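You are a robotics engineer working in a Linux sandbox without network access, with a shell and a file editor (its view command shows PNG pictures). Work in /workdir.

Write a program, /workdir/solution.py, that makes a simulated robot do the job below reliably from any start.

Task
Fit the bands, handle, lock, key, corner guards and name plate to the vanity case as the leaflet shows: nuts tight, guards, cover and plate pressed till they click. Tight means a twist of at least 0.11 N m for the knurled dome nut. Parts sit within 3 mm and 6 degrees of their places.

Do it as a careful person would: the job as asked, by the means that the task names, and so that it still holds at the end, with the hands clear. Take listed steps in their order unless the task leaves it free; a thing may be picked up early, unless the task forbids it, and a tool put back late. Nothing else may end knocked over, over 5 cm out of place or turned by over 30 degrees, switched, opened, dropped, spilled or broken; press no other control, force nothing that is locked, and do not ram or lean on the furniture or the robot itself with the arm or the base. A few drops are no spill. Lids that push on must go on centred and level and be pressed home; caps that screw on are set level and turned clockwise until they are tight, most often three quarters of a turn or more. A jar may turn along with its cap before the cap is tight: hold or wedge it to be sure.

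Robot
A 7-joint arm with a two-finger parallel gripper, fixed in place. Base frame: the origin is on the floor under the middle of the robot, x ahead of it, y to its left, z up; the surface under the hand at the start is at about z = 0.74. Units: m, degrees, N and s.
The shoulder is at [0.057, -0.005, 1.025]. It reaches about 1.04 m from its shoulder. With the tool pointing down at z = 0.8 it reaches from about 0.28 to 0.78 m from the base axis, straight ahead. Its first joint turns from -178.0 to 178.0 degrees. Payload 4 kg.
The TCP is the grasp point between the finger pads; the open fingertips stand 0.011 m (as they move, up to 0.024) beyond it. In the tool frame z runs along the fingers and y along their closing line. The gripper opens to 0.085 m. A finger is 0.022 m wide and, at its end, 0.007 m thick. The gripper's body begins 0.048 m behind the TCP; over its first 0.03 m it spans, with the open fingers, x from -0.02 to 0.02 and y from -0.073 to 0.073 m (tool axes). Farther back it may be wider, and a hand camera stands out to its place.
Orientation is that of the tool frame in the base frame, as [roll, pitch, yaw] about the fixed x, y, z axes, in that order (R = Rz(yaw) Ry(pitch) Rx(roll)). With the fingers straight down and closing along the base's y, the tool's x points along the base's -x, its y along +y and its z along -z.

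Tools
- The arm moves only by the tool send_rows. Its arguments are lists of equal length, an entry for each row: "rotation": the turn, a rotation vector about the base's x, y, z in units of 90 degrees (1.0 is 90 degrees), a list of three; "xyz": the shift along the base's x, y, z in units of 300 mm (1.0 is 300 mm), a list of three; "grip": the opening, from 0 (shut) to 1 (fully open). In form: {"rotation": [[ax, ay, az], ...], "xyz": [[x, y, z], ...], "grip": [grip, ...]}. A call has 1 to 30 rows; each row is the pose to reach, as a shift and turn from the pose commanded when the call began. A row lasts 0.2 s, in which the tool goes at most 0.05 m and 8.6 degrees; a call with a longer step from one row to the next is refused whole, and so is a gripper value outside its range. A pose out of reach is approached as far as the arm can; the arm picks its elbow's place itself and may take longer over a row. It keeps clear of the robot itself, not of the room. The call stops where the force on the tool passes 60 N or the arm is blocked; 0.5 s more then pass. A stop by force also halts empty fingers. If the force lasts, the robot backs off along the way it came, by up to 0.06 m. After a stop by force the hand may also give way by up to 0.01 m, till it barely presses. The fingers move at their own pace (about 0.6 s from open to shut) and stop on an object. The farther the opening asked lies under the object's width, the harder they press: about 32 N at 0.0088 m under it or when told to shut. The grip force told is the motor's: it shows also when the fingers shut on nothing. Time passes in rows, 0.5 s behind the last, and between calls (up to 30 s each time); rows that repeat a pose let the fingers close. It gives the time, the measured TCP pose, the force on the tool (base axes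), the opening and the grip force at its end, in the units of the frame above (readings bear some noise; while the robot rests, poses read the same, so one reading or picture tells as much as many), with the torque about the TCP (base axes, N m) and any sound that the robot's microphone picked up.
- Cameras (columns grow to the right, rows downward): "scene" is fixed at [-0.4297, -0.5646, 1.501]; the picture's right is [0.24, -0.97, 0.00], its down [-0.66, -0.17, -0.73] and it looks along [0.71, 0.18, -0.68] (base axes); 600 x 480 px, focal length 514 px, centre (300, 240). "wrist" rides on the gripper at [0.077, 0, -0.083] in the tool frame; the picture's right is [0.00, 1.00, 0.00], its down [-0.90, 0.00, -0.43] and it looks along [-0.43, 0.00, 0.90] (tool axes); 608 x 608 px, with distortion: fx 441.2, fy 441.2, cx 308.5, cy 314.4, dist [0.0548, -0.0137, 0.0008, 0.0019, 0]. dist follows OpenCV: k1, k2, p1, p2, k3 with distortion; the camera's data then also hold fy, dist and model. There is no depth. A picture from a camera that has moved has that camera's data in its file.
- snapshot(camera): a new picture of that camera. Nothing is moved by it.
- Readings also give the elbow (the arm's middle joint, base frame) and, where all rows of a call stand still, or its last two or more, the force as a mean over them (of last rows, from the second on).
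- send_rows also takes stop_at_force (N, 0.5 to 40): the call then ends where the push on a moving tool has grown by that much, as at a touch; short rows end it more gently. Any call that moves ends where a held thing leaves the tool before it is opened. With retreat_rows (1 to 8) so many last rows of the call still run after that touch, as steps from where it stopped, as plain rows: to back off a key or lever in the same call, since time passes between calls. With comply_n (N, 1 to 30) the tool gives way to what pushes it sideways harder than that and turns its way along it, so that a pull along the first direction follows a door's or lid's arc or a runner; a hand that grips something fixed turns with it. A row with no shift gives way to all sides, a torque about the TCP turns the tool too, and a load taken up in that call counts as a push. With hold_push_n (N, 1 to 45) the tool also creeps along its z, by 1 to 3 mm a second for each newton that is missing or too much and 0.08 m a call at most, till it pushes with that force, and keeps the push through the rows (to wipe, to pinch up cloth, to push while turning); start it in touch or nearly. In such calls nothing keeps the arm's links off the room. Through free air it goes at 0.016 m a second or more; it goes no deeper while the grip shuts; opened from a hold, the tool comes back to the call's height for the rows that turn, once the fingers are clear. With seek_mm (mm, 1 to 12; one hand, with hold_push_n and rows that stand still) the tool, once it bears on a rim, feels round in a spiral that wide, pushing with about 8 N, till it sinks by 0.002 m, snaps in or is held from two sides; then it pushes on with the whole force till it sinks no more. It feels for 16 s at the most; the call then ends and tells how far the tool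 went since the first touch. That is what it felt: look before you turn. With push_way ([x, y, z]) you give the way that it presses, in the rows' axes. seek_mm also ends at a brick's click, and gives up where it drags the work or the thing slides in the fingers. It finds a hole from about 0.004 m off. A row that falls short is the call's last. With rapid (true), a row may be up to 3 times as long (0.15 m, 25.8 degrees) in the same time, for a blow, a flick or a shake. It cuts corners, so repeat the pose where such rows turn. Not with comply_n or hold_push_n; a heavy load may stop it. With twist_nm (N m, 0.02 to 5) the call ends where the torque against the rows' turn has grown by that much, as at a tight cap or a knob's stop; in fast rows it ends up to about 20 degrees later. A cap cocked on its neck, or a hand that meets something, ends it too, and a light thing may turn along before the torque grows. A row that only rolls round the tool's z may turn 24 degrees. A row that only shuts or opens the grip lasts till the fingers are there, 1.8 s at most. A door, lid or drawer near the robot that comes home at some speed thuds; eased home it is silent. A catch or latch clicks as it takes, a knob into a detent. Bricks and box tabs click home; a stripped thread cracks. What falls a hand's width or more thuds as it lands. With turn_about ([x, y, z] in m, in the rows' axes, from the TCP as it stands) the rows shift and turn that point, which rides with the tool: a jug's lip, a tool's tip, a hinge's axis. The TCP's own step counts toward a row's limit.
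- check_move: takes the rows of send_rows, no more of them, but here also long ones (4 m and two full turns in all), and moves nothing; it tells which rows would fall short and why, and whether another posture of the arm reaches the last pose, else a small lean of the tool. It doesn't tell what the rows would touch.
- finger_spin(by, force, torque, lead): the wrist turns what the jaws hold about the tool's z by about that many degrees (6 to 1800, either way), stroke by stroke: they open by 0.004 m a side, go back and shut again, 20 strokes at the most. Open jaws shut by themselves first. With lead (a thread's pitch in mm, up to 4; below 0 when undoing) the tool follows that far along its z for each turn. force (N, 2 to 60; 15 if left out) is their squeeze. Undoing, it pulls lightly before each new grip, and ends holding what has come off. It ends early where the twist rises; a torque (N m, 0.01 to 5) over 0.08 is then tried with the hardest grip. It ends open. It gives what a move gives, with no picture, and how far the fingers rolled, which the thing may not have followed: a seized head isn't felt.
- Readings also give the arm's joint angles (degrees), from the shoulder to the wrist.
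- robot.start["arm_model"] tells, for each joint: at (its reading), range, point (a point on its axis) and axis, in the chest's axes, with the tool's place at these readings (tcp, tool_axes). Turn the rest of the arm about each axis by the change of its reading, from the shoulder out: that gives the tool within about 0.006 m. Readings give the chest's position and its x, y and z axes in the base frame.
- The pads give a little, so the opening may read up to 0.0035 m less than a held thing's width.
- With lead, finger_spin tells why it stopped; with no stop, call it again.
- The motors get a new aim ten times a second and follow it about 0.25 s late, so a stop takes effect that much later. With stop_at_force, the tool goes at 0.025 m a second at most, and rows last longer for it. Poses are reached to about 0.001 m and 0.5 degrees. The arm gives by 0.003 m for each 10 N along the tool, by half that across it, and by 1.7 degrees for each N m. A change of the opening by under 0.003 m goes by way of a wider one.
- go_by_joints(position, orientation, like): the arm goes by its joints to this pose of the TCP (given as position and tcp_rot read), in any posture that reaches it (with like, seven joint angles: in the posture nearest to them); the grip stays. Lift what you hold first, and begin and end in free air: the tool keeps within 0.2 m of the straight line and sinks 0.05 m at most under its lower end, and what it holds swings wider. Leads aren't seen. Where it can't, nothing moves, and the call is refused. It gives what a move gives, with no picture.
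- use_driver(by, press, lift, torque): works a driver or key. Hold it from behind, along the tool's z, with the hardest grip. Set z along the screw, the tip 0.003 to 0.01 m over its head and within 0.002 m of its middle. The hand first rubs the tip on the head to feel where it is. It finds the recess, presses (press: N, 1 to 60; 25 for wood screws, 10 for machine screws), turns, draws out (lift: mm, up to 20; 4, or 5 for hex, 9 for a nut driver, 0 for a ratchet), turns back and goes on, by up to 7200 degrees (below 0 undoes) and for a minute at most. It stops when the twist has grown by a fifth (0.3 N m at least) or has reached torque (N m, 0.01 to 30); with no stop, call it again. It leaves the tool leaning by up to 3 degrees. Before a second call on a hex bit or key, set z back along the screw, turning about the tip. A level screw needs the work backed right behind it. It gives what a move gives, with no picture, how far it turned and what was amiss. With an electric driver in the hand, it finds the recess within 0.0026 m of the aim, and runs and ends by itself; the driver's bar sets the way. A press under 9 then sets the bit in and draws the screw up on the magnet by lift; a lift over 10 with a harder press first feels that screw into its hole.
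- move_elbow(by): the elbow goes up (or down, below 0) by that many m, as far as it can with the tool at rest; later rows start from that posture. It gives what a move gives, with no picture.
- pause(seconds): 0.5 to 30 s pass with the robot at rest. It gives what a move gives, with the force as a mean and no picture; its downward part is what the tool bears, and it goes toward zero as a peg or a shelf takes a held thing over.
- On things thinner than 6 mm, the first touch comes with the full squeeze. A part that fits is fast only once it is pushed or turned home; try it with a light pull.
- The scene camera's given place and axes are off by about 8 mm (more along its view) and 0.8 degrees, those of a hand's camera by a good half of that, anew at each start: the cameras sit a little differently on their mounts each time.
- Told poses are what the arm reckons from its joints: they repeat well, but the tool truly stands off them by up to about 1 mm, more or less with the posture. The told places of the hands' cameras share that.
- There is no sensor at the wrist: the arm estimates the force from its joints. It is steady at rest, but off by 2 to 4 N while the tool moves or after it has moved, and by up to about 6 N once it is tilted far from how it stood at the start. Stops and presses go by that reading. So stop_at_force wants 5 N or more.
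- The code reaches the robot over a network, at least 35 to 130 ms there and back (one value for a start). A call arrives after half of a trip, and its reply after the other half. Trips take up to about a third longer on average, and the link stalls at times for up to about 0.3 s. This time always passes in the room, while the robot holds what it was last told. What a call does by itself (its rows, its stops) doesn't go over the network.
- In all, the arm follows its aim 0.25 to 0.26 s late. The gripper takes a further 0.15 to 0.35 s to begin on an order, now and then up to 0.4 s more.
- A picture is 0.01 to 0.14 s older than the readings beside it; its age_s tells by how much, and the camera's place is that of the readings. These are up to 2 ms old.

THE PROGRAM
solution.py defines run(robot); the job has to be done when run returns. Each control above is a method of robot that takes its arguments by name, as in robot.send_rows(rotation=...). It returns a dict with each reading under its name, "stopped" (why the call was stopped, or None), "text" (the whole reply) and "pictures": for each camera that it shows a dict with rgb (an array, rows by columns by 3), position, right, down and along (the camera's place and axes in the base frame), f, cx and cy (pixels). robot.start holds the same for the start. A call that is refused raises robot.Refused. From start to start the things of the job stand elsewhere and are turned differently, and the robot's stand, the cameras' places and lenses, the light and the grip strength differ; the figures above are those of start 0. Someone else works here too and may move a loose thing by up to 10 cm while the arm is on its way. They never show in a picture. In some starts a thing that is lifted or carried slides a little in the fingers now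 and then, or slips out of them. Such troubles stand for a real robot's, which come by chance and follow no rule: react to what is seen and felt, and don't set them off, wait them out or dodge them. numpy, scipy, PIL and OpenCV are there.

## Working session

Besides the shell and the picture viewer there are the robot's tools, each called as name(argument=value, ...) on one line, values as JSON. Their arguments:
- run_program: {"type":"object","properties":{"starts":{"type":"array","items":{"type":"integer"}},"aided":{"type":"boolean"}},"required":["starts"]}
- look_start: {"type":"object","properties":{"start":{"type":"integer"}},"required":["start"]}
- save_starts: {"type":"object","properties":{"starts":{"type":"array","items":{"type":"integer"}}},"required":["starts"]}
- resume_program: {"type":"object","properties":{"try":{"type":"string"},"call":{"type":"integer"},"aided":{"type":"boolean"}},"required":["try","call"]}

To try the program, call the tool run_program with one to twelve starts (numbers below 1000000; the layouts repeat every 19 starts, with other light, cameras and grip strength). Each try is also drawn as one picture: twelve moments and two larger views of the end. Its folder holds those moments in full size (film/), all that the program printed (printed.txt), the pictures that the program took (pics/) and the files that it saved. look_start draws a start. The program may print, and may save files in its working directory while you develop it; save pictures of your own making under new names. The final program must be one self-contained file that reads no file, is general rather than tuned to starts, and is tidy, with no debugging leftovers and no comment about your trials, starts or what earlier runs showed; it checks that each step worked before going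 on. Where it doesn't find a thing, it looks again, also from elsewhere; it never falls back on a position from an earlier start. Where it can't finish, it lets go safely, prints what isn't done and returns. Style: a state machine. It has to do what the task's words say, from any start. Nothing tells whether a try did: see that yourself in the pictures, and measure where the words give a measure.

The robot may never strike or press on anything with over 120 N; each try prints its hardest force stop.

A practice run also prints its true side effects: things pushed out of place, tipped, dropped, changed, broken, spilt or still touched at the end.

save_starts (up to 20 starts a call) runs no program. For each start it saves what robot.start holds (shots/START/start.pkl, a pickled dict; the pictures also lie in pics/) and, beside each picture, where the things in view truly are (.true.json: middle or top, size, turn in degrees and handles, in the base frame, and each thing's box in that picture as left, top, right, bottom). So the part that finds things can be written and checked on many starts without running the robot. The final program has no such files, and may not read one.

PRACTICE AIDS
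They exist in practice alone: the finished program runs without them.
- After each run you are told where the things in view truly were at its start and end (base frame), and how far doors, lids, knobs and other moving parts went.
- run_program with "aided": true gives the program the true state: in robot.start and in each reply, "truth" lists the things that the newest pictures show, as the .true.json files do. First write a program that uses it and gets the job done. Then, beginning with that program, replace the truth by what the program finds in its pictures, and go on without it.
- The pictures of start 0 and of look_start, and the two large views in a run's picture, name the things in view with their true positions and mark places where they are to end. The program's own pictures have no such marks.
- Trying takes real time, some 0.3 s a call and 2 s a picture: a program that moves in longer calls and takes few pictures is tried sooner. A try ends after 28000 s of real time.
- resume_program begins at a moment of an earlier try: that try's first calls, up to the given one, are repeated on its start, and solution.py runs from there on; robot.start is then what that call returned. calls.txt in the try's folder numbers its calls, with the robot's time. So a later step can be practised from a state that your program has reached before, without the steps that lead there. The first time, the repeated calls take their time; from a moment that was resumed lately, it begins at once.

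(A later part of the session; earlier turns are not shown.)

```bash
cd /workdir && cat src/d_view.py src/e_arm.py
```

```text
# ---------------------------------------------------------------- pictures

FAINT_EDGE = 4.0
DIRECTIONS = 12


def remembering(count):
    """Keep the last few results of a function of big arrays, which are told apart by their identity."""
    def decorate(function):
        kept = {}

        def call(*arguments):
            key = tuple(map(id, arguments))
            kept[key] = kept.pop(key, None) or (function(*arguments), arguments)
            if len(kept) > count:
                del kept[next(iter(kept))]
            return kept[key][0]
        return call
    return decorate


@remembering(6)
def colours(rgb):
    """A picture in Lab, smoothed and scaled for finding edges."""
    lab = cv2.cvtColor(rgb.astype(np.float32) / 255, cv2.COLOR_RGB2Lab)
    return np.dstack([cv2.GaussianBlur(lab[..., 0], (0, 0), 0.7),
                      cv2.GaussianBlur(lab[..., 1:], (0, 0), 0.9) * np.float32([1.7, 1])])


@remembering(3)
def edge_maps(rgb, mask, slack):
    """For each of several directions, how near every pixel is to an edge within the mask that faces that way."""
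    gx = cv2.Sobel(colours(rgb), cv2.CV_32F, 1, 0, scale=0.25)
    gy = cv2.Sobel(colours(rgb), cv2.CV_32F, 0, 1, scale=0.25)
    xx, yy, xy = (cv2.GaussianBlur(sum(cv2.split(a * b)), (0, 0), 0.8) for a, b in ((gx, gx), (gy, gy), (gx, gy)))
    power = np.hypot(xx - yy, 2 * xy)
    clear = mask * power / (power + FAINT_EDGE ** 2)
    facing = np.arctan2(2 * xy, xx - yy)
    disc = cv2.getStructuringElement(cv2.MORPH_ELLIPSE, (2 * (slack // 2) + 1,) * 2)
    maps = np.empty((DIRECTIONS, *mask.shape), np.uint8)
    for k in range(DIRECTIONS):
        agree = np.maximum(np.cos(facing - 2 * np.pi * k / DIRECTIONS), 0) ** 3
        maps[k] = 255 * cv2.GaussianBlur(cv2.dilate(clear * agree, disc), (0, 0), slack / 2)
    return maps


def ways_of(normals):
    """Which of the edge maps goes with each normal."""
    return np.round(np.arctan2(normals[:, 1], normals[:, 0]) / np.pi * DIRECTIONS).astype(int) % DIRECTIONS


class View:
    """One picture with the pose of its camera."""

    def __init__(self, picture):
        axes = np.c_[picture["right"], picture["down"], picture["along"]]
        self.camera = pose(Rotation.from_matrix(axes).as_matrix(), picture["position"])
        self.tool, self.fingers = None, []
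        self.focal = np.array([picture["f"], picture.get("fy", picture["f"])])
        self.centre = np.array([picture["cx"], picture["cy"]]) - 0.5
        self.lens = np.array(picture.get("dist", np.zeros(5)), float)
        self.rgb = np.ascontiguousarray(picture["rgb"], np.uint8)
        self.whole = np.pad(np.ones(np.subtract(self.rgb.shape[:2], (8, 6)), np.uint8), ((5, 3), (3, 3)))
        self.open = self.whole.copy()
        self.screens = []
        self.cast, self._materials = np.zeros(2), {}

    @property
    def eye(self):
        return self.camera[:3, 3]

    def pixels(self, points):
        """Where points given in the camera's frame show."""
        xy = np.clip(points[..., :2] / np.maximum(points[..., 2:], 1e-3), -1.5, 1.5)
        x, y = xy[..., 0], xy[..., 1]
        k1, k2, p1, p2, k3 = self.lens
        r = x * x + y * y
        scale = 1 + r * (k1 + r * (k2 + r * k3))
        return np.stack([x * scale + 2 * p1 * x * y + p2 * (r + 2 * x * x),
                         y * scale + p1 * (r + 2 * y * y) + 2 * p2 * x * y], -1) * self.focal + self.centre

    def project(self, points):
        return self.pixels(apply(inv(self.camera), points))

    def scale(self, place):
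        """Pixels to the metre at a place."""
        return self.focal[0] / np.linalg.norm(place - self.eye)

    def rays(self, pixels):
        flat = (np.asarray(pixels, float).reshape(-1, 1, 2) - self.centre) / self.focal
        xy = cv2.undistortPoints(flat, np.eye(3), self.lens).reshape(-1, 2)
        rays = unit(np.c_[xy, np.ones(len(xy))]) @ self.camera[:3, :3].T
        return rays.reshape(*np.shape(pixels)[:-1], 3)

    def on_level(self, pixels, z):
        rays = self.rays(pixels)
        return self.eye + rays * (z - self.eye[2]) / np.minimum(rays[..., 2:], -1e-3)

    def cover_of(self, solids):
        """The mask of the pixels that convex solids cover."""
        mask = np.zeros_like(self.whole)
        for corners in solids:
            cv2.fillConvexPoly(mask, cv2.convexHull(np.round(self.project(corners)).astype(np.int32)), 1)
        return mask

    def halo_of(self, solids, width=3):
        return cv2.dilate(self.cover_of(solids), np.ones((2 * width + 1,) * 2, np.uint8))

    def screened(self, screens, mask=None):
        """The same picture, in which these solids hide what is behind them and only the mask counts."""
        view = copy.copy(self)
        view.screens, view.open = screens, self.open if mask is None else mask
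        return view

    def among_fingers(self, screens):
        """The same picture, for a thing in the hand."""
        return self.screened(screens + [planes_of(corners) for corners in self.fingers], self.whole)

    def without_edges_of(self, things):
        """The same picture, in which the outlines of these things do not count."""
        mask = self.open.copy()
        for thing in things:
            seen = self.outline(thing.shape, thing.pose)[0]
            ends = thing.shape.point[seen, None] + [[-0.5], [0.5]] * thing.shape.along[seen, None]
            cv2.polylines(mask, np.round(self.project(apply(thing.pose, ends))).astype(np.int32), False, 0, 3)
        return self.screened(self.screens, mask)

    def traced(self, mask):
        """The same picture, with no edges but those of a mask."""
        view = copy.copy(self)
        view.rgb = np.dstack([cv2.GaussianBlur(np.uint8(80 + 88 * mask), (0, 0), 0.7)] * 3)
        return view

    def tints(self):
        """For each pixel the logarithms of red over green, of green over blue, and of green."""
        red, green, blue = cv2.split(np.log(cv2.GaussianBlur(self.rgb.astype(np.float32), (0, 0), 0.8) + 8))
        return np.array([red - green - self.cast[0], green - blue - self.cast[1], green], np.float32)

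    def balance(self, cast):
        self.cast, self._materials = cast, {}

    def material(self, name):
        """The mask of the pixels that have the colour of a material."""
        if not self._materials:
            red, yellow, light = self.tints()
            warm = (red > 0.08) & (yellow > 0.25) & (yellow - red < 0.4) & (red - yellow < 0.1)
            green = np.uint8((red < -0.09) & (yellow > 0.07) & (yellow < 0.4) & (light > 3.6))
            _, labels, stats, _ = cv2.connectedComponentsWithStats(green)
            expanse = cv2.dilate(green & (stats[labels, 4] > 0.03 * green.size), np.ones((5, 5), np.uint8))
            brass = yellow - np.maximum(red, 0) > 0.42
            pale = (red < 0.14) & (yellow < 0.28) & (yellow > 0) & (light > 4.3) & (expanse == 0)
            paper = (np.abs(red) <= 0.08) & (np.abs(yellow - 0.11) < 0.1) & (light > 4.7)
            masks = dict(
                table=green & (red > -0.3) & (light > 4.2), red=np.uint8(red - yellow > 0.27), wood=np.uint8(warm),
                print=self._sheets(paper, red > 0.08),
                brass=self._patches(brass), label=self._patches((yellow - np.maximum(red, 0) > 0.33) | pale | (light > 5.45)),
                leather=self._patches(warm & (red > 0.28)),
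                dark=self._patches((yellow < 0.04 + np.clip(-red / 2, 0, 0.05)) & (red < 0.08) & (light < 4.9)),
                steel=self._patches(pale))
            self._materials.update({key: np.packbits(mask) for key, mask in masks.items()})
        return np.unpackbits(self._materials[name], count=self.open.size).reshape(self.open.shape)

    def _patches(self, mask):
        """The mask with its specks left out and its holes filled."""
        mask = cv2.morphologyEx(np.uint8(mask), cv2.MORPH_CLOSE, np.ones((3, 3))) & self.open
        outlines, _ = cv2.findContours(mask, cv2.RETR_EXTERNAL, cv2.CHAIN_APPROX_SIMPLE)
        small = [line for line in outlines if cv2.contourArea(line) < 0.06 * mask.size]
        return cv2.morphologyEx(cv2.drawContours(mask, small, -1, 1, -1), cv2.MORPH_OPEN, np.ones((5, 5)))

    def _sheets(self, paper, ink):
        """The mask of the big patches of paper that have drawings on them."""
        sheets = np.zeros_like(self.whole)
        for line in cv2.findContours(np.uint8(paper), cv2.RETR_EXTERNAL, cv2.CHAIN_APPROX_SIMPLE)[0]:
            if cv2.contourArea(line) > 0.004 * paper.size:
                sheet = cv2.fillConvexPoly(np.zeros_like(sheets), cv2.convexHull(line), 1) > 0
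                sheets[sheet] |= ink[sheet].mean() > 0.05 and (paper | ink)[sheet].mean() > 0.75
        return sheets

    def shows(self, pixels, mask=None):
        rows, columns = self.open.shape
        u = np.clip(np.round(pixels[..., 0]).astype(int), 0, columns - 1)
        v = np.clip(np.round(pixels[..., 1]).astype(int), 0, rows - 1)
        return (self.open if mask is None else mask)[v, u] > 0

    def outline(self, shape, T):
        """The edge samples of a thing at T that show: indices, pixels, normals, weights (px)."""
        seen, weight = shape.edges_from(apply(inv(T), self.eye))
        points = apply(T, shape.point[seen])
        pixels = self.project(points)
        along = self.project(points + shape.along[seen] @ T[:3, :3].T) - pixels
        keep = self.shows(pixels)
        for planes in self.screens:
            keep &= ~shadowed(planes, points, self.eye, 0.0)
        weight = weight * np.linalg.norm(along, axis=1)
        return seen[keep], pixels[keep], unit(along[keep, ::-1] * (1, -1)), weight[keep]

    def edges_near(self, pixels, normals, bright, reach):
        """For each sample the likeliest edge across it: its offset (px) and how clear it is (0 to 1)."""
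        step = 0.5 if reach < 6 else 1.0
        lag = round(1 / step)
        offsets = np.arange(-reach - 3, reach + 3.01, step)
        grid = pixels[:, None] + offsets[:, None] * normals[:, None]
        sideways = (normals[:, ::-1] * (1, -1))[:, None]
        profile = sum(cv2.remap(colours(self.rgb), (grid + k * sideways).astype(np.float32), None, cv2.INTER_CUBIC,
                                borderMode=cv2.BORDER_REPLICATE) for k in (-1.5, 0, 1.5)) / 3
        strength = np.linalg.norm(np.roll(profile, -lag, 1) - np.roll(profile, lag, 1), axis=2)
        pale = profile[..., 0] - 0.3 * profile[..., 1]
        flanks = np.roll(pale, 3 * lag, 1), np.roll(pale, -3 * lag, 1)
        ridge = (pale - sum(flanks) / 2) * (pale > np.maximum(*flanks) + 0.5)
        strength = np.where(bright[:, None], np.maximum(2 * ridge, 0), strength)
        before, after = np.roll(strength, 1, 1), np.roll(strength, -1, 1)
        clear = strength ** 2 / (strength ** 2 + FAINT_EDGE ** 2)
        peak = (strength >= before) & (strength > after) & (np.abs(offsets) <= reach)
        liking = peak * clear * strength ** 0.25 * np.exp(-(offsets / reach) ** 2)
        pick = np.arange(len(pixels)), liking.argmax(axis=1)
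        bend = np.minimum(before[pick] + after[pick] - 2 * strength[pick], -1e-6)
        between_steps = np.clip((before[pick] - after[pick]) / (2 * bend), -0.5, 0.5)
        return offsets[pick[1]] + step * between_steps, clear[pick] * peak[pick]


# ---------------------------------------------------------------- fitting shapes to pictures

@dataclass
class Fit:
    pose: np.ndarray
    score: float = 0.0      # the share of the outline that lies on edges
    length: float = 0.0     # the length of outline that shows (px)


def leeway(across, up, tilt, spin):
    """How far a pose may be off: mm across and up, degrees of tilt and of spin."""
    return np.r_[across * MM, across * MM, up * MM, np.radians([tilt, tilt, spin])]


def agreement(shape, views, T, within=1.2, stress=(1, 1)):
    """The share of the outline of a thing at T that lies on edges, and that outline's length.

    stress is how much the edges count that face along the picture's rows and along its columns.
    """
    on_edge = length = 0.0
    for view in views:
        seen, pixels, normals, weight = view.outline(shape, T)
        if len(seen):
            offset, clear = view.edges_near(pixels, normals, shape.bright[seen], 3)
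            weight = weight * np.linalg.norm(normals * stress, axis=1)
            on_edge += np.sum(weight * clear * np.exp(-0.5 * (offset / within) ** 2))
            length += weight.sum()
    return on_edge / max(length, 1.0), length


def nearness(shape, view, T):
    """A rough measure of how near the outline of a thing at T is to edges that run its way."""
    _, pixels, normals, weight = view.outline(shape, T)
    u, v = np.round(pixels).astype(int).T
    return weight @ edge_maps(view.rgb, view.open, 7)[ways_of(normals), v, u] / (weight.sum() + 30)


def fit(shape, views, guess, sigma, reaches=(8, 5, 3, 2), axes=None, start=None):
    """Slide a thing from a guessed pose until its outline lies on the edges in the pictures.

    sigma is the leeway of the guess, taken in the frame axes (at first the base's, through the thing).
    """
    axes = shift(*apply(guess, shape.middle)) if axes is None else axes
    local = inv(axes) @ guess
    step = np.zeros(6)
    if start is not None:
        away = inv(axes) @ start @ inv(local)
        step = np.r_[away[:3, 3], rotvec(away)]
    prior = np.diag(1 / np.square(sigma))
    for reach in reaches:
        here = axes @ nudge(step)
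        nearby = [axes @ nudge(step + d) for d in np.eye(6) * 1e-5]
        rows = []
        for view in views:
            seen, pixels, normals, weight = view.outline(shape, here @ local)
            if len(seen) < 4:
                continue
            offset, clear = view.edges_near(pixels, normals, shape.bright[seen], reach)
            points = apply(local, shape.point[seen])
            slopes = np.einsum("kij,ij->ik", view.project(np.array([apply(T, points) for T in nearby])) - pixels, normals)
            rows.append(np.c_[slopes / 1e-5, offset, weight * clear])
        if not rows:
            break
        table = np.vstack(rows)
        slopes, offset, weight = table[:, :6], table[:, 6], table[:, 7] * EDGE_WORTH
        change = np.zeros(6)
        for scale in (1.0, 0.6, 0.4, 0.3, 0.3):
            trust = weight / (1 + ((offset - slopes @ change) / (scale * reach)) ** 2) ** 1.5
            normal_matrix = slopes.T @ (slopes * trust[:, None]) + prior
            change = np.linalg.solve(normal_matrix, slopes.T @ (trust * offset) - prior @ step)
        step = step + change
    T = axes @ nudge(step) @ local
    return Fit(T, *agreement(shape, views, T))


EDGE_WORTH = 0.5


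def votes(maps, pixels, layers, size):
    """For each shift of the pixels by up to size, the sum over them of their layers of the maps."""
    total = np.zeros(size[::-1], np.uint16)
    for (u, v), layer in zip(np.round(pixels).astype(int).tolist(), layers.tolist()):
        patch = maps[layer, max(v, 0):max(v + size[1], 0), max(u, 0):max(u + size[0], 0)]
< truncated lines 304-396 >
...urn("y", q[1]) @ shift(z=UPPER_ARM)
            @ turn("z", -q[2]) @ turn("y", q[3]) @ shift(z=FOREARM)
            @ turn("z", -q[4]) @ turn("y", q[5]) @ shift(z=HAND_LENGTH) @ turn("z", 180 - q[6]))


def raised(T, z):
    """The pose lifted to at least z, and drawn in or out as far as the arm needs for that."""
    T = moved(T, UP * max(z - T[2, 3], 0))
    wrist = T[:3, 3] - HAND_LENGTH * T[:3, 2] - SHOULDER
    out = unit(wrist * (1, 1, 0))
    for step in sorted(np.arange(-0.2, 0.12, 0.01), key=abs):
        if joints_for(moved(T, step * out)) is not None:
            return moved(T, step * out)
    return None


def fingertip(opening):
    """How far the fingertips stand beyond the TCP (mm)."""
    return np.sqrt(57.15 ** 2 - (opening / 2 - 5.5) ** 2) - 32.95


def finger_boxes(opening):
    """Pad, finger and links of either side in the tool's frame, as rows of x0, x1, y0, y1, z0, z1 (mm)."""
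    tip, pad = fingertip(opening), opening / 2
    side = np.array([[-PAD_HALF_WIDTH, PAD_HALF_WIDTH, pad, pad + PAD_THICKNESS, tip - 38, tip],
                     [-7.5, 7.5, pad + 6, pad + 13, tip - 45, tip - 5],
                     [-14.5, 14.5, pad, pad + 20, -60, tip - 33],
                     [-19.5, 19.5, pad, pad + 34, -60, tip - 44]])
    return np.vstack([side, side[:, [0, 1, 3, 2, 4, 5]] * (1, 1, -1, -1, 1, 1)])


HAND_BOXES = np.array([[-23, 23, -76, 76, -105, -45],       # the gripper's body
                       [-42, 42, -45, 45, -150, -76],       # its housing
                       [-50, 50, -50, 50, -365, -135],      # the wrist
                       [55, 106, -20, 20, -125, -72],       # the camera
                       [0, 82, -50, 50, -190, -118]])       # its bracket


def hand_boxes(opening):
    return np.vstack([finger_boxes(opening), HAND_BOXES]) * MM


def corners_of(boxes):
    return boxes[:, list(itertools.product((0, 1), (2, 3), (4, 5)))].reshape(-1, 3)


def gap_to(boxes, points):
    """How far the nearest of the points is outside the boxes."""
    return np.maximum(boxes[:, None, ::2] - points, points - boxes[:, None, 1::2]).max(axis=2).min(initial=1.0)


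@dataclass(eq=False)
class Thing:
    shape: Shape
    pose: np.ndarray

    @property
    def middle(self):
        return apply(self.pose, self.shape.middle)

    @property
    def solids(self):
        return [apply(self.pose, solid) for solid in self.shape.solids]

    @property
    def planes(self):
        back = inv(self.pose)
        return [planes @ back for planes in self.shape.planes]


class Room:
    """The table and the things on it, as obstacles to the hand."""

    def __init__(self, table, things):
        self.table, self.things = table, things
        points = np.vstack([apply(thing.pose, thing.shape.point) for thing in things])
        self.points = points[np.unique(np.round(points / (2.5 * MM)), axis=0, return_index=True)[1]]
        self.blocks = np.array([planes for thing in things for planes in thing.planes if len(planes) == 6])

    def clearance(self, T, opening, load=None):
        """The least gap (mm) between the hand at T, with the corners of a load, and the obstacles."""
        boxes = hand_boxes(opening)
        if load is not None:
            boxes = np.vstack([boxes, np.c_[load.min(axis=0), load.max(axis=0)].ravel()])
        corners = apply(T, corners_of(boxes))
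        least = min(corners[:, 2].min() - self.table, 0.05,
                    (self.blocks[..., :3] @ corners.T + self.blocks[..., 3:]).max(axis=1).min())
        if least > 0:
            points = apply(inv(T), self.points)
            near = (points > boxes[:, ::2].min(axis=0) - least) & (points < boxes[:, 1::2].max(axis=0) + least)
            least = min(least, gap_to(boxes, points[near.all(axis=1)]))
        return least / MM

    def passable(self, path, opening, load, margin):
        """Whether a row of poses keeps the margin (mm), or near its ends not much less than they do."""
        ends = [(T, self.clearance(T, opening, load)) for T in (path[0], path[-1])]
        return all(self.clearance(T, opening, load)
                   >= min(margin, *(room - 0.3 * abs(room) + 4 * margin * gap(T, end)[0] for end, room in ends))
                   for T in path[1:-1])


def screens(things, eye, middle, radius):
    """The solids of the things that may hide from the eye what lies within the radius of the middle."""
    sight = middle - eye
    found = []
    for thing in things:
        share = np.clip((thing.middle - eye) @ sight / (sight @ sight), 0, 1)
        if np.linalg.norm(eye + share * sight - thing.middle) < thing.shape.radius + radius:
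            found += thing.planes
    return found


class Setback(Exception):
    """A step has not worked out."""


def straight(A, B, step=0.02, degrees=5.0):
    distance, angle = gap(A, B)
    n = int(np.ceil(max(distance / step, angle / degrees, 1)))
    return [between(A, B, k / n) for k in range(n + 1)]


def swing(q0, q1):
    n = int(np.abs(q1 - q0).max() / 2.5) + 1
    return [tool_at(q0 + (q1 - q0) * k / n) for k in range(n + 1)]


def drawn_in(q):
    """The posture next to this one in which the hand hangs down high over everything."""
    return np.array([q[0], 14, 0, 76, 0, 90, np.clip(q[6], *EASY_SPAN[:, 6])])


class Arm:
    def __init__(self, robot):
        self.robot = robot
        self.reading = robot.start
        self.aim, self.aim_age = self.pose, 3       # the commanded pose, and how many readings that rests on
        self.asked = WIDE_OPEN
        self.camera_error = np.eye(4)
        self.load = None                            # the corners of what is held, in the tool's frame
        self.clicks = 0

    @property
    def pose(self):
        return pose(Rotation.from_euler("xyz", self.reading["tcp_rot"], degrees=True).as_matrix(),
                    self.reading["position"])

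    @property
    def joints(self):
        return np.array(self.reading["joint angles"], float)

    @property
    def opening(self):
        return float(np.clip(self.reading["gripper_width"] / MM, 0, WIDE_OPEN))

    @property
    def stopped(self):
        return self.reading["stopped"] or ""

    def holds(self, width):
        """Whether the fingers have stopped on something about that wide (mm)."""
        return self.opening > self.asked + 0.4 * (width - self.asked) and abs(self.opening - width) < 5

    def note(self, reading, aim=None, tied=False):
        """Take a reply in. Where the robot has set its own aim, that is worked out from the readings.

        A hand that is tied to something fixed stands off its aim, so its readings tell nothing of that.
        """
        self.reading = reading
        self.clicks += any(sound in str(reading.get("heard", "")) for sound in ("click", "snap"))
        if aim is not None and not self.stopped and tied:
            self.aim = aim
        elif aim is None or self.stopped or gap(aim, self.pose)[0] > 2 * MM or gap(aim, self.pose)[1] > 1.5:
            self.aim, self.aim_age = self.pose, 0
        else:
            self.aim_age += 1
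            self.aim = between(aim, self.pose, 1 / self.aim_age)
        if "left the tool" in self.stopped and self.load is not None:
            raise Setback("the part has slipped out of the fingers")
        return not self.stopped

    def follow(self, path, openings=None, tied=False, **options):
        """Go through the poses; tell if nothing has stopped that."""
        openings = openings or [self.asked] * len(path)
        for first in range(0, len(path), 30):
            rows, grips = path[first:first + 30], openings[first:first + 30]
            reading = self.robot.send_rows(
                rotation=[(rotvec(T @ inv(self.aim)) / (np.pi / 2)).tolist() for T in rows],
                xyz=[((T[:3, 3] - self.aim[:3, 3]) / 0.3).tolist() for T in rows],
                grip=[grip / WIDE_OPEN for grip in grips], **options)
            self.asked = grips[-1]
            if not self.note(reading, None if "hold_push_n" in options else rows[-1], tied):
                return "left the tool" in self.stopped and self.follow(path[first:], openings[first:], tied, **options)
        return True

    def line(self, T, step=0.03):
        if not self.follow(straight(self.aim, T, step, 7.0)[1:]):
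            raise Setback(self.stopped)

    def feel(self, T, force, step=0.002):
        """Creep toward a pose; tell if the hand has touched something on the way."""
        return not self.follow(straight(self.aim, T, step)[1:], stop_at_force=force)

    def push(self, force, roll=0, **options):
        """Press downward, rolling by so many degrees meanwhile; give the pose that the tool got to."""
        angles = [0] * 4 + list(np.linspace(0, roll, int(np.ceil(roll / 8)) + 1)[1:])
        self.follow([self.aim @ turn("z", a) for a in angles], hold_push_n=force, push_way=[0, 0, -1], **options)
        reached = self.pose
        if not self.stopped:
            self.aim = moved(reached, -GIVE * max(self.reading["wrist_force"][2], 0) * UP)
            self.follow([reached], tied=True)
        return reached

    def grip(self, *openings):
        self.follow([self.aim] * len(openings), [float(np.clip(w, 0, WIDE_OPEN)) for w in openings], tied=True)

    def rest(self):
        self.note(self.robot.pause(seconds=0.5), None if self.stopped else self.aim, tied=True)

    def ratchet(self, strokes, degrees, opening):
        """Shut the fingers, roll clockwise, open them and roll back, so many times."""
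        angles = np.linspace(0, degrees, 4)
        path = [self.aim @ turn("z", a) for a in (*angles, *angles[::-1])]
        if not self.follow(path * strokes, ([0.0] * 4 + [opening] * 4) * strokes, tied=True):
            raise Setback(self.stopped)

    def jump(self, T):
        """Swing the joints to a pose."""
        q = joints_for(T, FULL_SPAN)
        try:
            self.aim_age = 10
            self.note(self.robot.go_by_joints(
                position=T[:3, 3].tolist(), like=q.tolist(),
                orientation=Rotation.from_matrix(T[:3, :3]).as_euler("xyz", degrees=True).tolist()), T)
        except self.robot.Refused:
            self.follow(swing(self.joints, q)[1:])
        if self.stopped:
            raise Setback(self.stopped)

    def _short_way(self, A, B, room, margin=10):
        """Whether the joints can follow the straight way between two poses, and nothing is in it."""
        path = straight(A, B)
        joints = [joints_for(T, FULL_SPAN) for T in path[1:]]
        if any(q is None for q in joints) or np.abs(np.diff(joints, axis=0)).max(initial=0) > 25:
            return False
        return room.passable(path, self.opening, self.load, margin)

    def _free_swing(self, q0, q1, room, margin=40):
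        return room.passable(swing(q0, q1), self.opening, self.load, margin)

    def _ways_up(self, T, room):
        """Rows of poses that lead from T up into free air, the lowest first."""
        for height in (0.17, 0.23, 0.30):
            for margin, back in itertools.product((10, 1), (0, 0.05, 0.1)):
                way = [T, T @ shift(z=-back), raised(T @ shift(z=-back), room.table + height)]
                if (way[-1] is not None and room.clearance(way[-1], self.opening, self.load) > 40
                        and all(gap(A, B)[0] < MM or self._short_way(A, B, room, margin) for A, B in zip(way, way[1:]))):
                    yield way
                    break

    def _way_out(self, T, room):
        """Poses that lead out of a tight spot: back along the fingers, and then along a random tree of swings."""
        chance = np.random.default_rng(0)
        for margin in (12, 3):
            starts = [T @ shift(z=-back) for back in (0, 0.03, 0.06)]
            starts = [joints_for(B, FULL_SPAN) for B in starts if self._short_way(T, B, room, 1)]
            tree = [[q] for q in starts or [self.joints]]
            for _ in range(400):
                way = tree[chance.integers(len(tree))]
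                q = way[-1] + 0.15 * (drawn_in(way[-1]) - way[-1]) + chance.normal(0, 8, 7) * (1, 1, 0, 1, 2, 2, 3)
                if joints_for(tool_at(q), FULL_SPAN) is not None and self._free_swing(way[-1], q, room, margin):
                    tree.append(way := way + [q])
                    if room.clearance(tool_at(q), self.opening, self.load) > 40 and self._free_swing(q, drawn_in(q), room):
                        return [T] + [B for q0, q1 in zip(way, way[1:]) for B in swing(q0, q1)]
        raise Setback("there is no free way for the hand")

    def _route(self, goal, room):
        """The way up from here, the poses to swing through, and the way down to the goal."""
        ups, downs = (list(self._ways_up(T, room)) for T in (self.aim, goal))
        for tight in (False, True):
            for ways, T in ((ups, self.aim), (downs, goal)):
                if tight or not ways:
                    ways.append(self._way_out(T, room))
            pairs = sorted(itertools.product(ups, downs), key=lambda pair: sum(way[-1][2, 3] for way in pair))
            for high, (up, down) in itertools.product(([], [0], [1], [0, 1]), pairs):
                ends = [joints_for(way[-1], FULL_SPAN) for way in (up, down)]
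                route = [ends[0], *(drawn_in(ends[k]) for k in high), ends[1]]
                if all(self._free_swing(q0, q1, room) for q0, q1 in zip(route, route[1:])):
                    return up, [tool_at(q) for q in route[1:]], down[::-1]
        raise Setback("there is no free way for the hand")

    def _through(self, poses):
        path = [T for A, B in zip([self.aim, *poses], poses) if gap(A, B)[0] > 0.2 * MM or gap(A, B)[1] > 0.1
                for T in straight(A, B, 0.03, 7.0)[1:]]
        if not self.follow(path):
            raise Setback(self.stopped)

    def travel(self, goal, room):
        """Bring the tool to a pose through free air."""
        q = joints_for(goal, FULL_SPAN)
        if q is None:
            raise Setback("the place is out of reach")
        for _ in range(2):
            down = [goal]
            if np.abs(q - self.joints).max() > 70 or not self._short_way(self.aim, goal, room):
                up, stops, down = self._route(goal, room)
                self._through(up)
                for T in stops:
                    self.jump(T)
            self._through(down)
            distance, angle = gap(self.pose, goal)
            if distance < 5 * MM and angle < 3:
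                return
        raise Setback("the arm has fallen short of its aim")

    def look(self):
        """A new picture of the hand's camera, with the fingers left out."""
        view = View(self.robot.snapshot(camera="wrist")["pictures"]["wrist"])
        view.tool = pose((view.camera @ inv(CAMERA_MOUNT))[:3, :3], self.reading["position"])
        view.camera = view.tool @ CAMERA_MOUNT @ self.camera_error
        view.fingers = [apply(view.tool, box(*b) * MM) for b in finger_boxes(self.opening)]
        view.open = view.whole & ~view.halo_of(view.fingers, 4)
        return view
```

```bash
cd /workdir && sed -n 298,364p src/d_view.py; sed -n 1,36p src/e_arm.py; cat src/f_plan.py
```

```text
def votes(maps, pixels, layers, size):
    """For each shift of the pixels by up to size, the sum over them of their layers of the maps."""
    total = np.zeros(size[::-1], np.uint16)
    for (u, v), layer in zip(np.round(pixels).astype(int).tolist(), layers.tolist()):
        patch = maps[layer, max(v, 0):max(v + size[1], 0), max(u, 0):max(u + size[0], 0)]
        top, left = max(-v, 0), max(-u, 0)
        total[top:top + patch.shape[0], left:left + patch.shape[1]] += patch
    return total


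def stencil(shape, view, T, count):
    """So many pixels spread evenly along the outline of a thing at T, and the ways that it faces there."""
    _, pixels, normals, weight = view.outline(shape, T)
    even = np.searchsorted(np.cumsum(weight), (np.arange(count * (len(weight) > 7)) + 0.5) / count * weight.sum())
    return pixels[even], ways_of(normals[even])


def distinct(shape, fits, count):
    """The best few of the fits that differ from each other."""
    chosen = []
    for found in sorted(fits, key=lambda f: -f.score):
        if len(chosen) < count and all(distance > 0.3 * shape.radius or angle > 20
                                       for distance, angle in (gap(found.pose, other.pose) for other in chosen)):
            chosen.append(found)
    return chosen


def search(shape, view, guesses, radius, slack=3, count=3, mask=None):
    """Shift each guessed pose sideways by up to radius (m); give the few that lie best on edges within the mask."""
    maps = edge_maps(view.rgb, view.open if mask is None else mask, slack)
    fits = []
    for T in guesses:
        pixels, ways = stencil(shape, view, T, 90)
        middle = apply(T, shape.middle)
        span = int(radius * view.scale(middle)) + 1
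        _, best, _, place = cv2.minMaxLoc(votes(maps, pixels - span, ways, (2 * span + 1,) * 2))
        if best:
            fits.append(Fit(moved(T, view.on_level(view.project(middle) + place - span, middle[2]) - middle), best))
    return distinct(shape, fits, count)


def hunt(shape, views, patches, attitudes, places, floor, count):
    """Try a thing in each attitude with its middle at each place; give the few poses that all pictures agree on best.

    Its outline should lie on edges, its inside on the patches of its colour, and its foot not under the floor.
    """
    boards, inner = [], shape.inner_points(20)
    for view, patch in zip(views, patches):
        slack = 2 * round(max(0.0015, shape.radius / 30) * view.scale(places.mean(axis=0))) + 1
        maps = np.vstack([edge_maps(view.rgb, view.open, slack), [cv2.blur(255 * patch, (slack, slack))]])
        cells = np.round(view.project(places) / 2).astype(int)
        corner, size = cells.min(axis=0), np.ptp(cells, axis=0) + 1
        boards.append((view.screened([], np.ones_like(view.open)), maps[:, ::2, ::2].copy(), corner, tuple(size),
                       (cells - corner) @ (1, size[0])))
    fits, middle, heights = [], places.mean(axis=0), np.float32(places[:, 2] - floor)
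    for attitude in attitudes:
        T, total = moved(attitude, middle), 0
        for view, maps, corner, size, cells in boards:
            pixels, ways = stencil(shape, view, T, 60)
            pixels = np.vstack([pixels, view.project(apply(T, inner))]) - view.project(middle)
            total = total + votes(maps, pixels / 2 + corner, np.r_[ways, [DIRECTIONS] * len(inner)], size).take(cells)
        total *= heights > -apply(attitude, shape.corners)[:, 2].min() - 0.12 * shape.radius
        fits.append(Fit(moved(attitude, places[total.argmax()]), float(total.max())))
    return distinct(shape, fits, count)


# ---------------------------------------------------------------- the arm and what it may run into

SHOULDER = np.array([0.06, 0.0, 1.025])
UPPER_ARM, FOREARM, HAND_LENGTH = 0.4208, 0.3143, 0.3095
FULL_SPAN = np.array([[-172, -120, -1, 14, -165, 10, -171], [172, 120, 1, 144, 165, 116, 171]])     # of the joints
EASY_SPAN = np.array([[-168, -115, -1, 25, -140, 18, -160], [168, 115, 1, 140, 140, 112, 160]])     # for making plans
CAMERA_MOUNT = shift(0.077, 0, -0.083) @ turn("y", -25.47) @ turn("z", 90)
WIDE_OPEN = 85.0
PAD_HALF_WIDTH, PAD_THICKNESS = 11.0, 6.7
GIVE = 0.3 * MM     # how far the arm yields to each newton along the tool
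ROBOT_STAND = Shape([lathe([(65, -290), (65, 60)], sides=12), slab(200, 200, -330, -285)], spacing=10)


def joints_for(T, span=EASY_SPAN):
    """Joint angles with the elbow up for a pose of the tool, or None if they are not within the span."""
    wrist = T[:3, 3] - HAND_LENGTH * T[:3, 2] - SHOULDER
    d = np.linalg.norm(wrist)
    if d >= UPPER_ARM + FOREARM or np.hypot(*wrist[:2]) < (0.17 if span is EASY_SPAN else 0.14):
        return None
    q1 = heading(wrist)
    q2 = lean(wrist / d) - np.degrees(np.arccos((UPPER_ARM ** 2 - FOREARM ** 2 + d * d) / (2 * d * UPPER_ARM)))
    q4 = np.degrees(np.arccos((d * d - UPPER_ARM ** 2 - FOREARM ** 2) / (2 * UPPER_ARM * FOREARM)))
    forearm = turn("z", q1) @ turn("y", q2 + q4)
    hand = forearm[:3, :3].T @ T[:3, 2]
    q5, q6 = -heading(hand), lean(hand)
    flange = forearm @ turn("z", -q5) @ turn("y", q6)
    q = np.array([q1, q2, 0.0, q4, q5, q6, wrap(180 - heading(flange[:3, :3].T @ T[:3, 0]))])
    return q if np.all((span[0] < q) & (q < span[1])) else None


def tool_at(q):
    return (shift(*SHOULDER) @ turn("z", q[0]) @ turn("y", q[1]) @ shift(z=UPPER_ARM)
            @ turn("z", -q[2]) @ turn("y", q[3]) @ shift(z=FOREARM)
            @ turn("z", -q[4]) @ turn("y", q[5]) @ shift(z=HAND_LENGTH) @ turn("z", 180 - q[6]))


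# ---------------------------------------------------------------- choosing grasps and viewpoints

@dataclass
class Grasp:
    pinch: Pinch
    tool: np.ndarray        # the tool's pose in the part's frame
    opening: float          # of the fingers as they come (mm)
    start: np.ndarray       # where the part is taken
    goal: np.ndarray        # where it is to go
    cost: float


LET_GO = 5.0
TAKING = {6: 3, 12: 6}      # how much wider than a part the fingers may be, and the most room round them that counts
GIVING = {LET_GO: 6}
TIP_MARGIN = 0.7
STEEPEST = 72       # how far the tool may lean
STROKE = 60.0       # how far the fingers can roll on a nut beside the bridge's block
ALL_ROUND = np.array([(turn("z", 137.508 * k) @ turn("y", angle_of(1 - k / 400)))[:3, 2] for k in range(801)])


def pad_place(pinch, axes, floors):
    """Where on the pads the pinch's centre is best had, if the fingertips are to stay above the floors.

    Gives how far the centre then is inside the pads' rim, off their middle and behind their tips (mm).
    """
    across = np.arange(-10.5, 10.6, 0.5)
    depth = np.full(len(across), float(pinch.depth))
    for normal, height in floors:
        nx, ny, nz = normal @ axes[:3, :3]
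        room = (height - TIP_MARGIN - PAD_HALF_WIDTH * abs(nx) - across * nx
                - (pinch.width / 2 + LET_GO / 2 + PAD_THICKNESS) * abs(ny))
        depth = np.minimum(depth, room / max(-nz, 1e-3))
    bite = np.minimum(depth, PAD_HALF_WIDTH - np.abs(across))
    best = np.argmax(bite - 0.05 * np.abs(across))
    return bite[best], across[best], depth[best]


def slant(cosine):
    """What it costs to have the tool lean so far."""
    return (angle_of(cosine) / 40) ** 2


def strain(q):
    """How awkward a posture is for the arm."""
    return ((max(38 - q[3], 0) / 10) ** 2 + max(q[3] - 120, 0) / 20 + max(abs(q[4]) - 90, 0) / 30
            + max(32 - q[5], q[5] - 104, 0) / 12 + max(abs(q[6]) - 120, 0) / 60)


def rough_pinches(kind, up):
    """Level pinches across the whole of a part that lies with this direction up; they do for shifting it."""
    corners, pinches = kind.shape.corners / MM, []
    for spin in range(0, 180, 10):
        line = (inv(righting(up)) @ turn("z", spin))[:3, 0]
        a, b = (corners[reach > reach.max() - 0.7].mean(axis=0) for reach in (corners @ line, -corners @ line))
        width, skew = (a - b) @ line, np.linalg.norm(np.cross(a - b, line))
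        if skew < 0.4 * width and width < WIDE_OPEN - 8:
            pinches.append(Pinch((a + b) / 2, heading(line) - 90, width, 5 + skew / 2, cost=3 + 6 * skew / width,
                                 flat=False, roll=90 - lean(line), bite=1 + skew / 3))
    return pinches


def holds_on(kind, pinches, ups, failed, steepest=STEEPEST):
    """The ways to have a part in the hand while it stands with either of these directions up.

    Gives a cost, the pinch and the tool's pose in the part's frame; ways like those that have failed cost more.
    """
    for pinch in pinches:
        floors = [(up, ((pinch.centre - kind.shape.corners / MM) @ up).max() + pinch.under) for up in ups]
        floors += [] if pinch.floor is None else [(UP, pinch.centre[2] - pinch.floor)]
        for axes in [pinch.axes @ turn("y", pitch) for pitch in range(-180, 180, 6)]:
            if angle_of(-ups[0] @ axes[:3, 2]) > STEEPEST or angle_of(-ups[-1] @ axes[:3, 2]) > steepest:
                continue
            bite, across, deepest = pad_place(pinch, axes, floors)
            for depth, flip in itertools.product(deepest - np.arange(0, bite - pinch.bite, 1.0), (0, 180)):
                tool = axes @ shift(-across * MM, 0, (depth - fingertip(pinch.width)) * MM) @ turn("z", flip)
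                doubt = sum(max(1.5 - gap(tool, other)[1] / 20, 0) for other in failed)
                yield pinch.cost + 2 * (1 - min(bite, depth) / pinch.depth) ** 1.5 + doubt, pinch, tool


def fouls(kind, pinch, tool):
    """Whether some other bit of the part is in the hand's way."""
    return gap_to(hand_boxes(min(pinch.width + 1.5, WIDE_OPEN)), apply(inv(tool), kind.shape.point)) < 0


def best_place(tool, places, room, width, spares=GIVING, hover=0.0, rise=0.07, span=EASY_SPAN):
    """Of the places for a part (poses with costs), the best for a hand that has it so, up to hover (mm) over it.

    Gives the cost, the pose and the opening of the fingers.
    """
    def room_at(T, opening):
        gaps = []
        for back in (0, 0.012, 0.03):
            gaps.append(room.clearance(T @ shift(z=-back), opening) if min(gaps, default=1) > 0.3 else 0)
        return min(gaps[1:]) if min(gaps) > 0.3 else 0

    openings = [(min(width + spare, WIDE_OPEN), ample) for spare, ample in spares.items()]
    options = []
    for place, cost in places:
        T = moved(place @ tool, hover * MM * UP)
        postures = [joints_for(B, span) for B in (T, T @ shift(z=-0.035), moved(T, rise * UP))]
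        if all(q is not None for q in postures):
            options.append((cost + (strain(postures[0]) + strain(postures[2])) / 2, place, T))
    best = np.inf, None, None
    for cost, place, T in sorted(options, key=cost_of):
        if cost < best[0]:
            free, opening = max((min(room_at(T, w), ample), w) for w, ample in openings)
            if free:
                best = min(best, (cost + 3 / free - 0.5, place, opening), key=cost_of)
    return best


def best_grasp(kind, starts, goals, room, failed=()):
    """The best grasp with which a part can be taken at one of the starts and set upright at one of the goals.

    Both are pairs of a pose and a cost; at all the starts the part lies the same way up.
    """
    up = starts[0][0][2, :3]
    holds = [(cost + slant(-up @ tool[:3, 2]) + slant(-tool[2, 2]) + angle_of(-tool[2, 2]) / 20, pinch, tool)
             for cost, pinch, tool in holds_on(kind, kind.pinches, (up, UP), failed, 1 if kind is NUT else STEEPEST)]
    least = min(cost for _, cost in starts)
    best = Grasp(None, None, None, None, None, np.inf)
    for cost, pinch, tool in sorted(holds, key=cost_of):
        if cost + least < best.cost and not fouls(kind, pinch, tool):
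            giving, goal, _ = best_place(tool, goals, room, pinch.width, hover=pinch.under)
            if cost + least + giving < best.cost:
                taking, start, opening = best_place(tool, starts, room, pinch.width, TAKING, rise=0.03)
                if cost + taking + giving < best.cost:
                    best = Grasp(pinch, tool, opening, start, goal, cost + taking + giving)
    return best


class Tumble:
    """What comes of letting a part go on the table with this or that direction up, if it has lain as at T."""

    def __init__(self, kind, T):
        self.kind = kind
        self.ups = np.vstack([kind.resting_ups, ALL_ROUND])
        self.ends, falls = kind.toppled(self.ups)
        self.usual = angle_of(self.ends @ self.ups[0]) < 15
        unchanged = angle_of(self.ends[:, 2]) > lean(T[2, :3]) - 20
        harm = np.where(self.usual, 0, 3 + angle_of(self.ends[:, 2]) / 40 + 5 * unchanged)
        near = np.exp(-(angle_of(self.ups @ ALL_ROUND.T) / 8) ** 2)
        self.costs = near @ harm[-len(ALL_ROUND):] / near.sum(axis=1)
        self.costs += angle_of(np.sum(self.ups * self.ends, axis=1)) / 25 + falls / 0.025
        self.feet = (self.ups @ kind.shape.corners.T).min(axis=1)

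    def best(self, tool, width):
        """The cost and the number of the best direction for a part that is held so, and how far (mm) it drops."""
        boxes = hand_boxes(min(width + LET_GO, WIDE_OPEN))
        heights = (self.ups @ apply(tool, corners_of(boxes)).T - self.feet[:, None]) / MM
        drops = np.maximum(np.where(corners_of(boxes)[:, 2] > 0, 1, 6) - heights, 0).max(axis=1)
        costs = self.costs + slant(-self.ups @ tool[:3, 2]) + (drops / 4) ** 2
        k = costs.argmin()
        return costs[k], k, drops[k]

    def goals(self, tool, width, spots, room):
        """The poses, with costs, in which the hand can let the part go, and for each the pose it should end in."""
        _, k, drop = self.best(tool, width)
        found, shape, others = [], self.kind.shape, cKDTree(room.points[:, :2])
        for (place, cost), spin in itertools.product(spots, range(0, 360, 20)):
            T = shift(*place) @ turn("z", spin) @ self.kind.lying(lean(self.ups[k]), heading(self.ups[k]))
            foot = shift(*min(apply(T, shape.corners), key=itemgetter(2)))
            end = foot @ righting(T[:3, :3] @ self.ends[k]) @ inv(foot) @ T
            fall = (apply(end, shape.middle) - place) * (1, 1, 0)
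            T, end = moved(T, -fall), moved(end, (place[2] - apply(end, shape.corners)[:, 2].min()) * UP - fall)
            space = others.query(apply(end, shape.point[::5])[:, :2])[0].min()
            cost += 0.015 / (space + 1e-4) + best_place(tool, [(T, 0)], room, width, hover=drop, rise=0.04)[0]
            if cost < np.inf and space > 0.008:
                found.append((cost, moved(T, drop * MM * UP), end))
        return sorted(found, key=cost_of), self.usual[k]

    def goal(self, tool, width, spots, seats, room):
        """Where to let the part go, so that it can best be taken anew for one of its seats."""
        found, usual = self.goals(tool, width, spots, room)
        if found and usual and self.kind.symmetry:
            onward = best_grasp(self.kind, [(end, cost) for cost, _, end in found], seats, room)
            dbg("onward", onward.cost, onward.tool, onward.start)  #DBG
            found = [option for option in found if option[2] is onward.start] or found
        return found[0][1] if found else None


def interim_grasp(kind, at, spots, seats, room, failed):
    """The best grasp with which a part can be put down where it is better to take: clear, and less overturned."""
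    tumble, up = Tumble(kind, at), at[2, :3]
    holds = [(cost + slant(-up @ tool[:3, 2]), pinch, tool)
             for cost, pinch, tool in holds_on(kind, kind.pinches + rough_pinches(kind, up), [up], failed)]
    grasps = []
    for cost, pinch, tool in sorted(holds, key=cost_of):
        if (len(grasps) < 4 or cost < grasps[3].cost) and not fouls(kind, pinch, tool):
            taking, _, opening = best_place(tool, [(at, 0)], room, pinch.width, TAKING, rise=0.03)
            if taking < np.inf:
                grasps.append(Grasp(pinch, tool, opening, at, None, cost + taking + tumble.best(tool, pinch.width)[0]))
                grasps.sort(key=lambda grasp: grasp.cost)
    for grasp in grasps[:12]:
        grasp.goal = tumble.goal(grasp.tool, grasp.pinch.width, spots, seats, room)
        if grasp.goal is not None:
            return grasp
    return None


def stroke_start(place, room):
    """The tool's pose at which the strokes on a seated nut begin: the fingers shut across the bridge."""
    options = []
    for facing in (90, -90):
        start = place @ seat(0, 0, fingertip(NUT_WIDTH) + 2.5, facing + STROKE / 2) @ turn("x", 180)
        poses = [start @ turn("z", a) for a in (0, STROKE / 2, STROKE)]
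        if all(joints_for(T) is not None for T in (*poses, moved(start, 0.07 * UP))):
            free = min(room.clearance(moved(T, 0.04 * UP), NUT_WIDTH) for T in poses)
            options.append((max(strain(joints_for(T)) for T in poses) + 10 / max(free, 0.1), facing, start))
    if not options:
        raise Setback("the stud is out of reach")
    return min(options)[2]


def aimed(target, eye, facing):
    """The tool's pose at which its camera sees the target from the eye, the picture's top heading so."""
    along = unit(target - eye)
    right = unit(np.cross(along, turn("z", facing)[:3, 0]))
    return pose(np.c_[right, np.cross(along, right), along], eye) @ turn("x", -9) @ inv(CAMERA_MOUNT)


def viewpoint(points, distance, room, arm, earlier=()):
    """A free pose from which the points show well, and from another side than from the earlier eyes."""
    target = (points.min(axis=0) + points.max(axis=0)) / 2
    radius = np.linalg.norm(points - target, axis=1).max()
    outward = heading(target - SHOULDER)
    thinness = np.linalg.inv(np.cov(points.T) + np.eye(3) * MM ** 2)
    thinness /= np.linalg.eigvalsh(thinness).max()
    options = []
    for tilt, farther in itertools.product((0, 17, 32, 45), (0, 0.04, 0.09)):
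        for bearing in range(0, 360, 45 if tilt else 360):
            way = (turn("z", outward + bearing) @ turn("y", tilt))[:3, 2]
            eye = target + (distance + farther) * way
            hidden = np.zeros(len(points), bool)
            for planes in screens(room.things, eye, target, radius):
                hidden |= shadowed(planes, points, eye, -2 * MM * (depth_outside(planes, points).min() > 3 * MM))
            alike = sum(max(28 - angle_of(way @ unit(e - target)), 0) for e in earlier)
            edge_on = 1 - np.sqrt(way @ thinness @ way)
            cost = 8 * hidden.mean() + alike / 6 + 3 * edge_on + farther / 0.05 + 0.3 * (tilt > 40)
            for facing in range(-135, 136, 45):
                T = aimed(target, eye, outward + facing)
                if (q := joints_for(T)) is not None:
                    options.append((cost + np.abs(q - arm.joints).max() / 100 + 0.3 * (strain(q) + slant(-T[2, 2])), T))
    for _, T in sorted(options, key=cost_of):
        if room.clearance(T, WIDE_OPEN, arm.load) > 25:
            return T
    raise Setback("there is no free place to look from")
```

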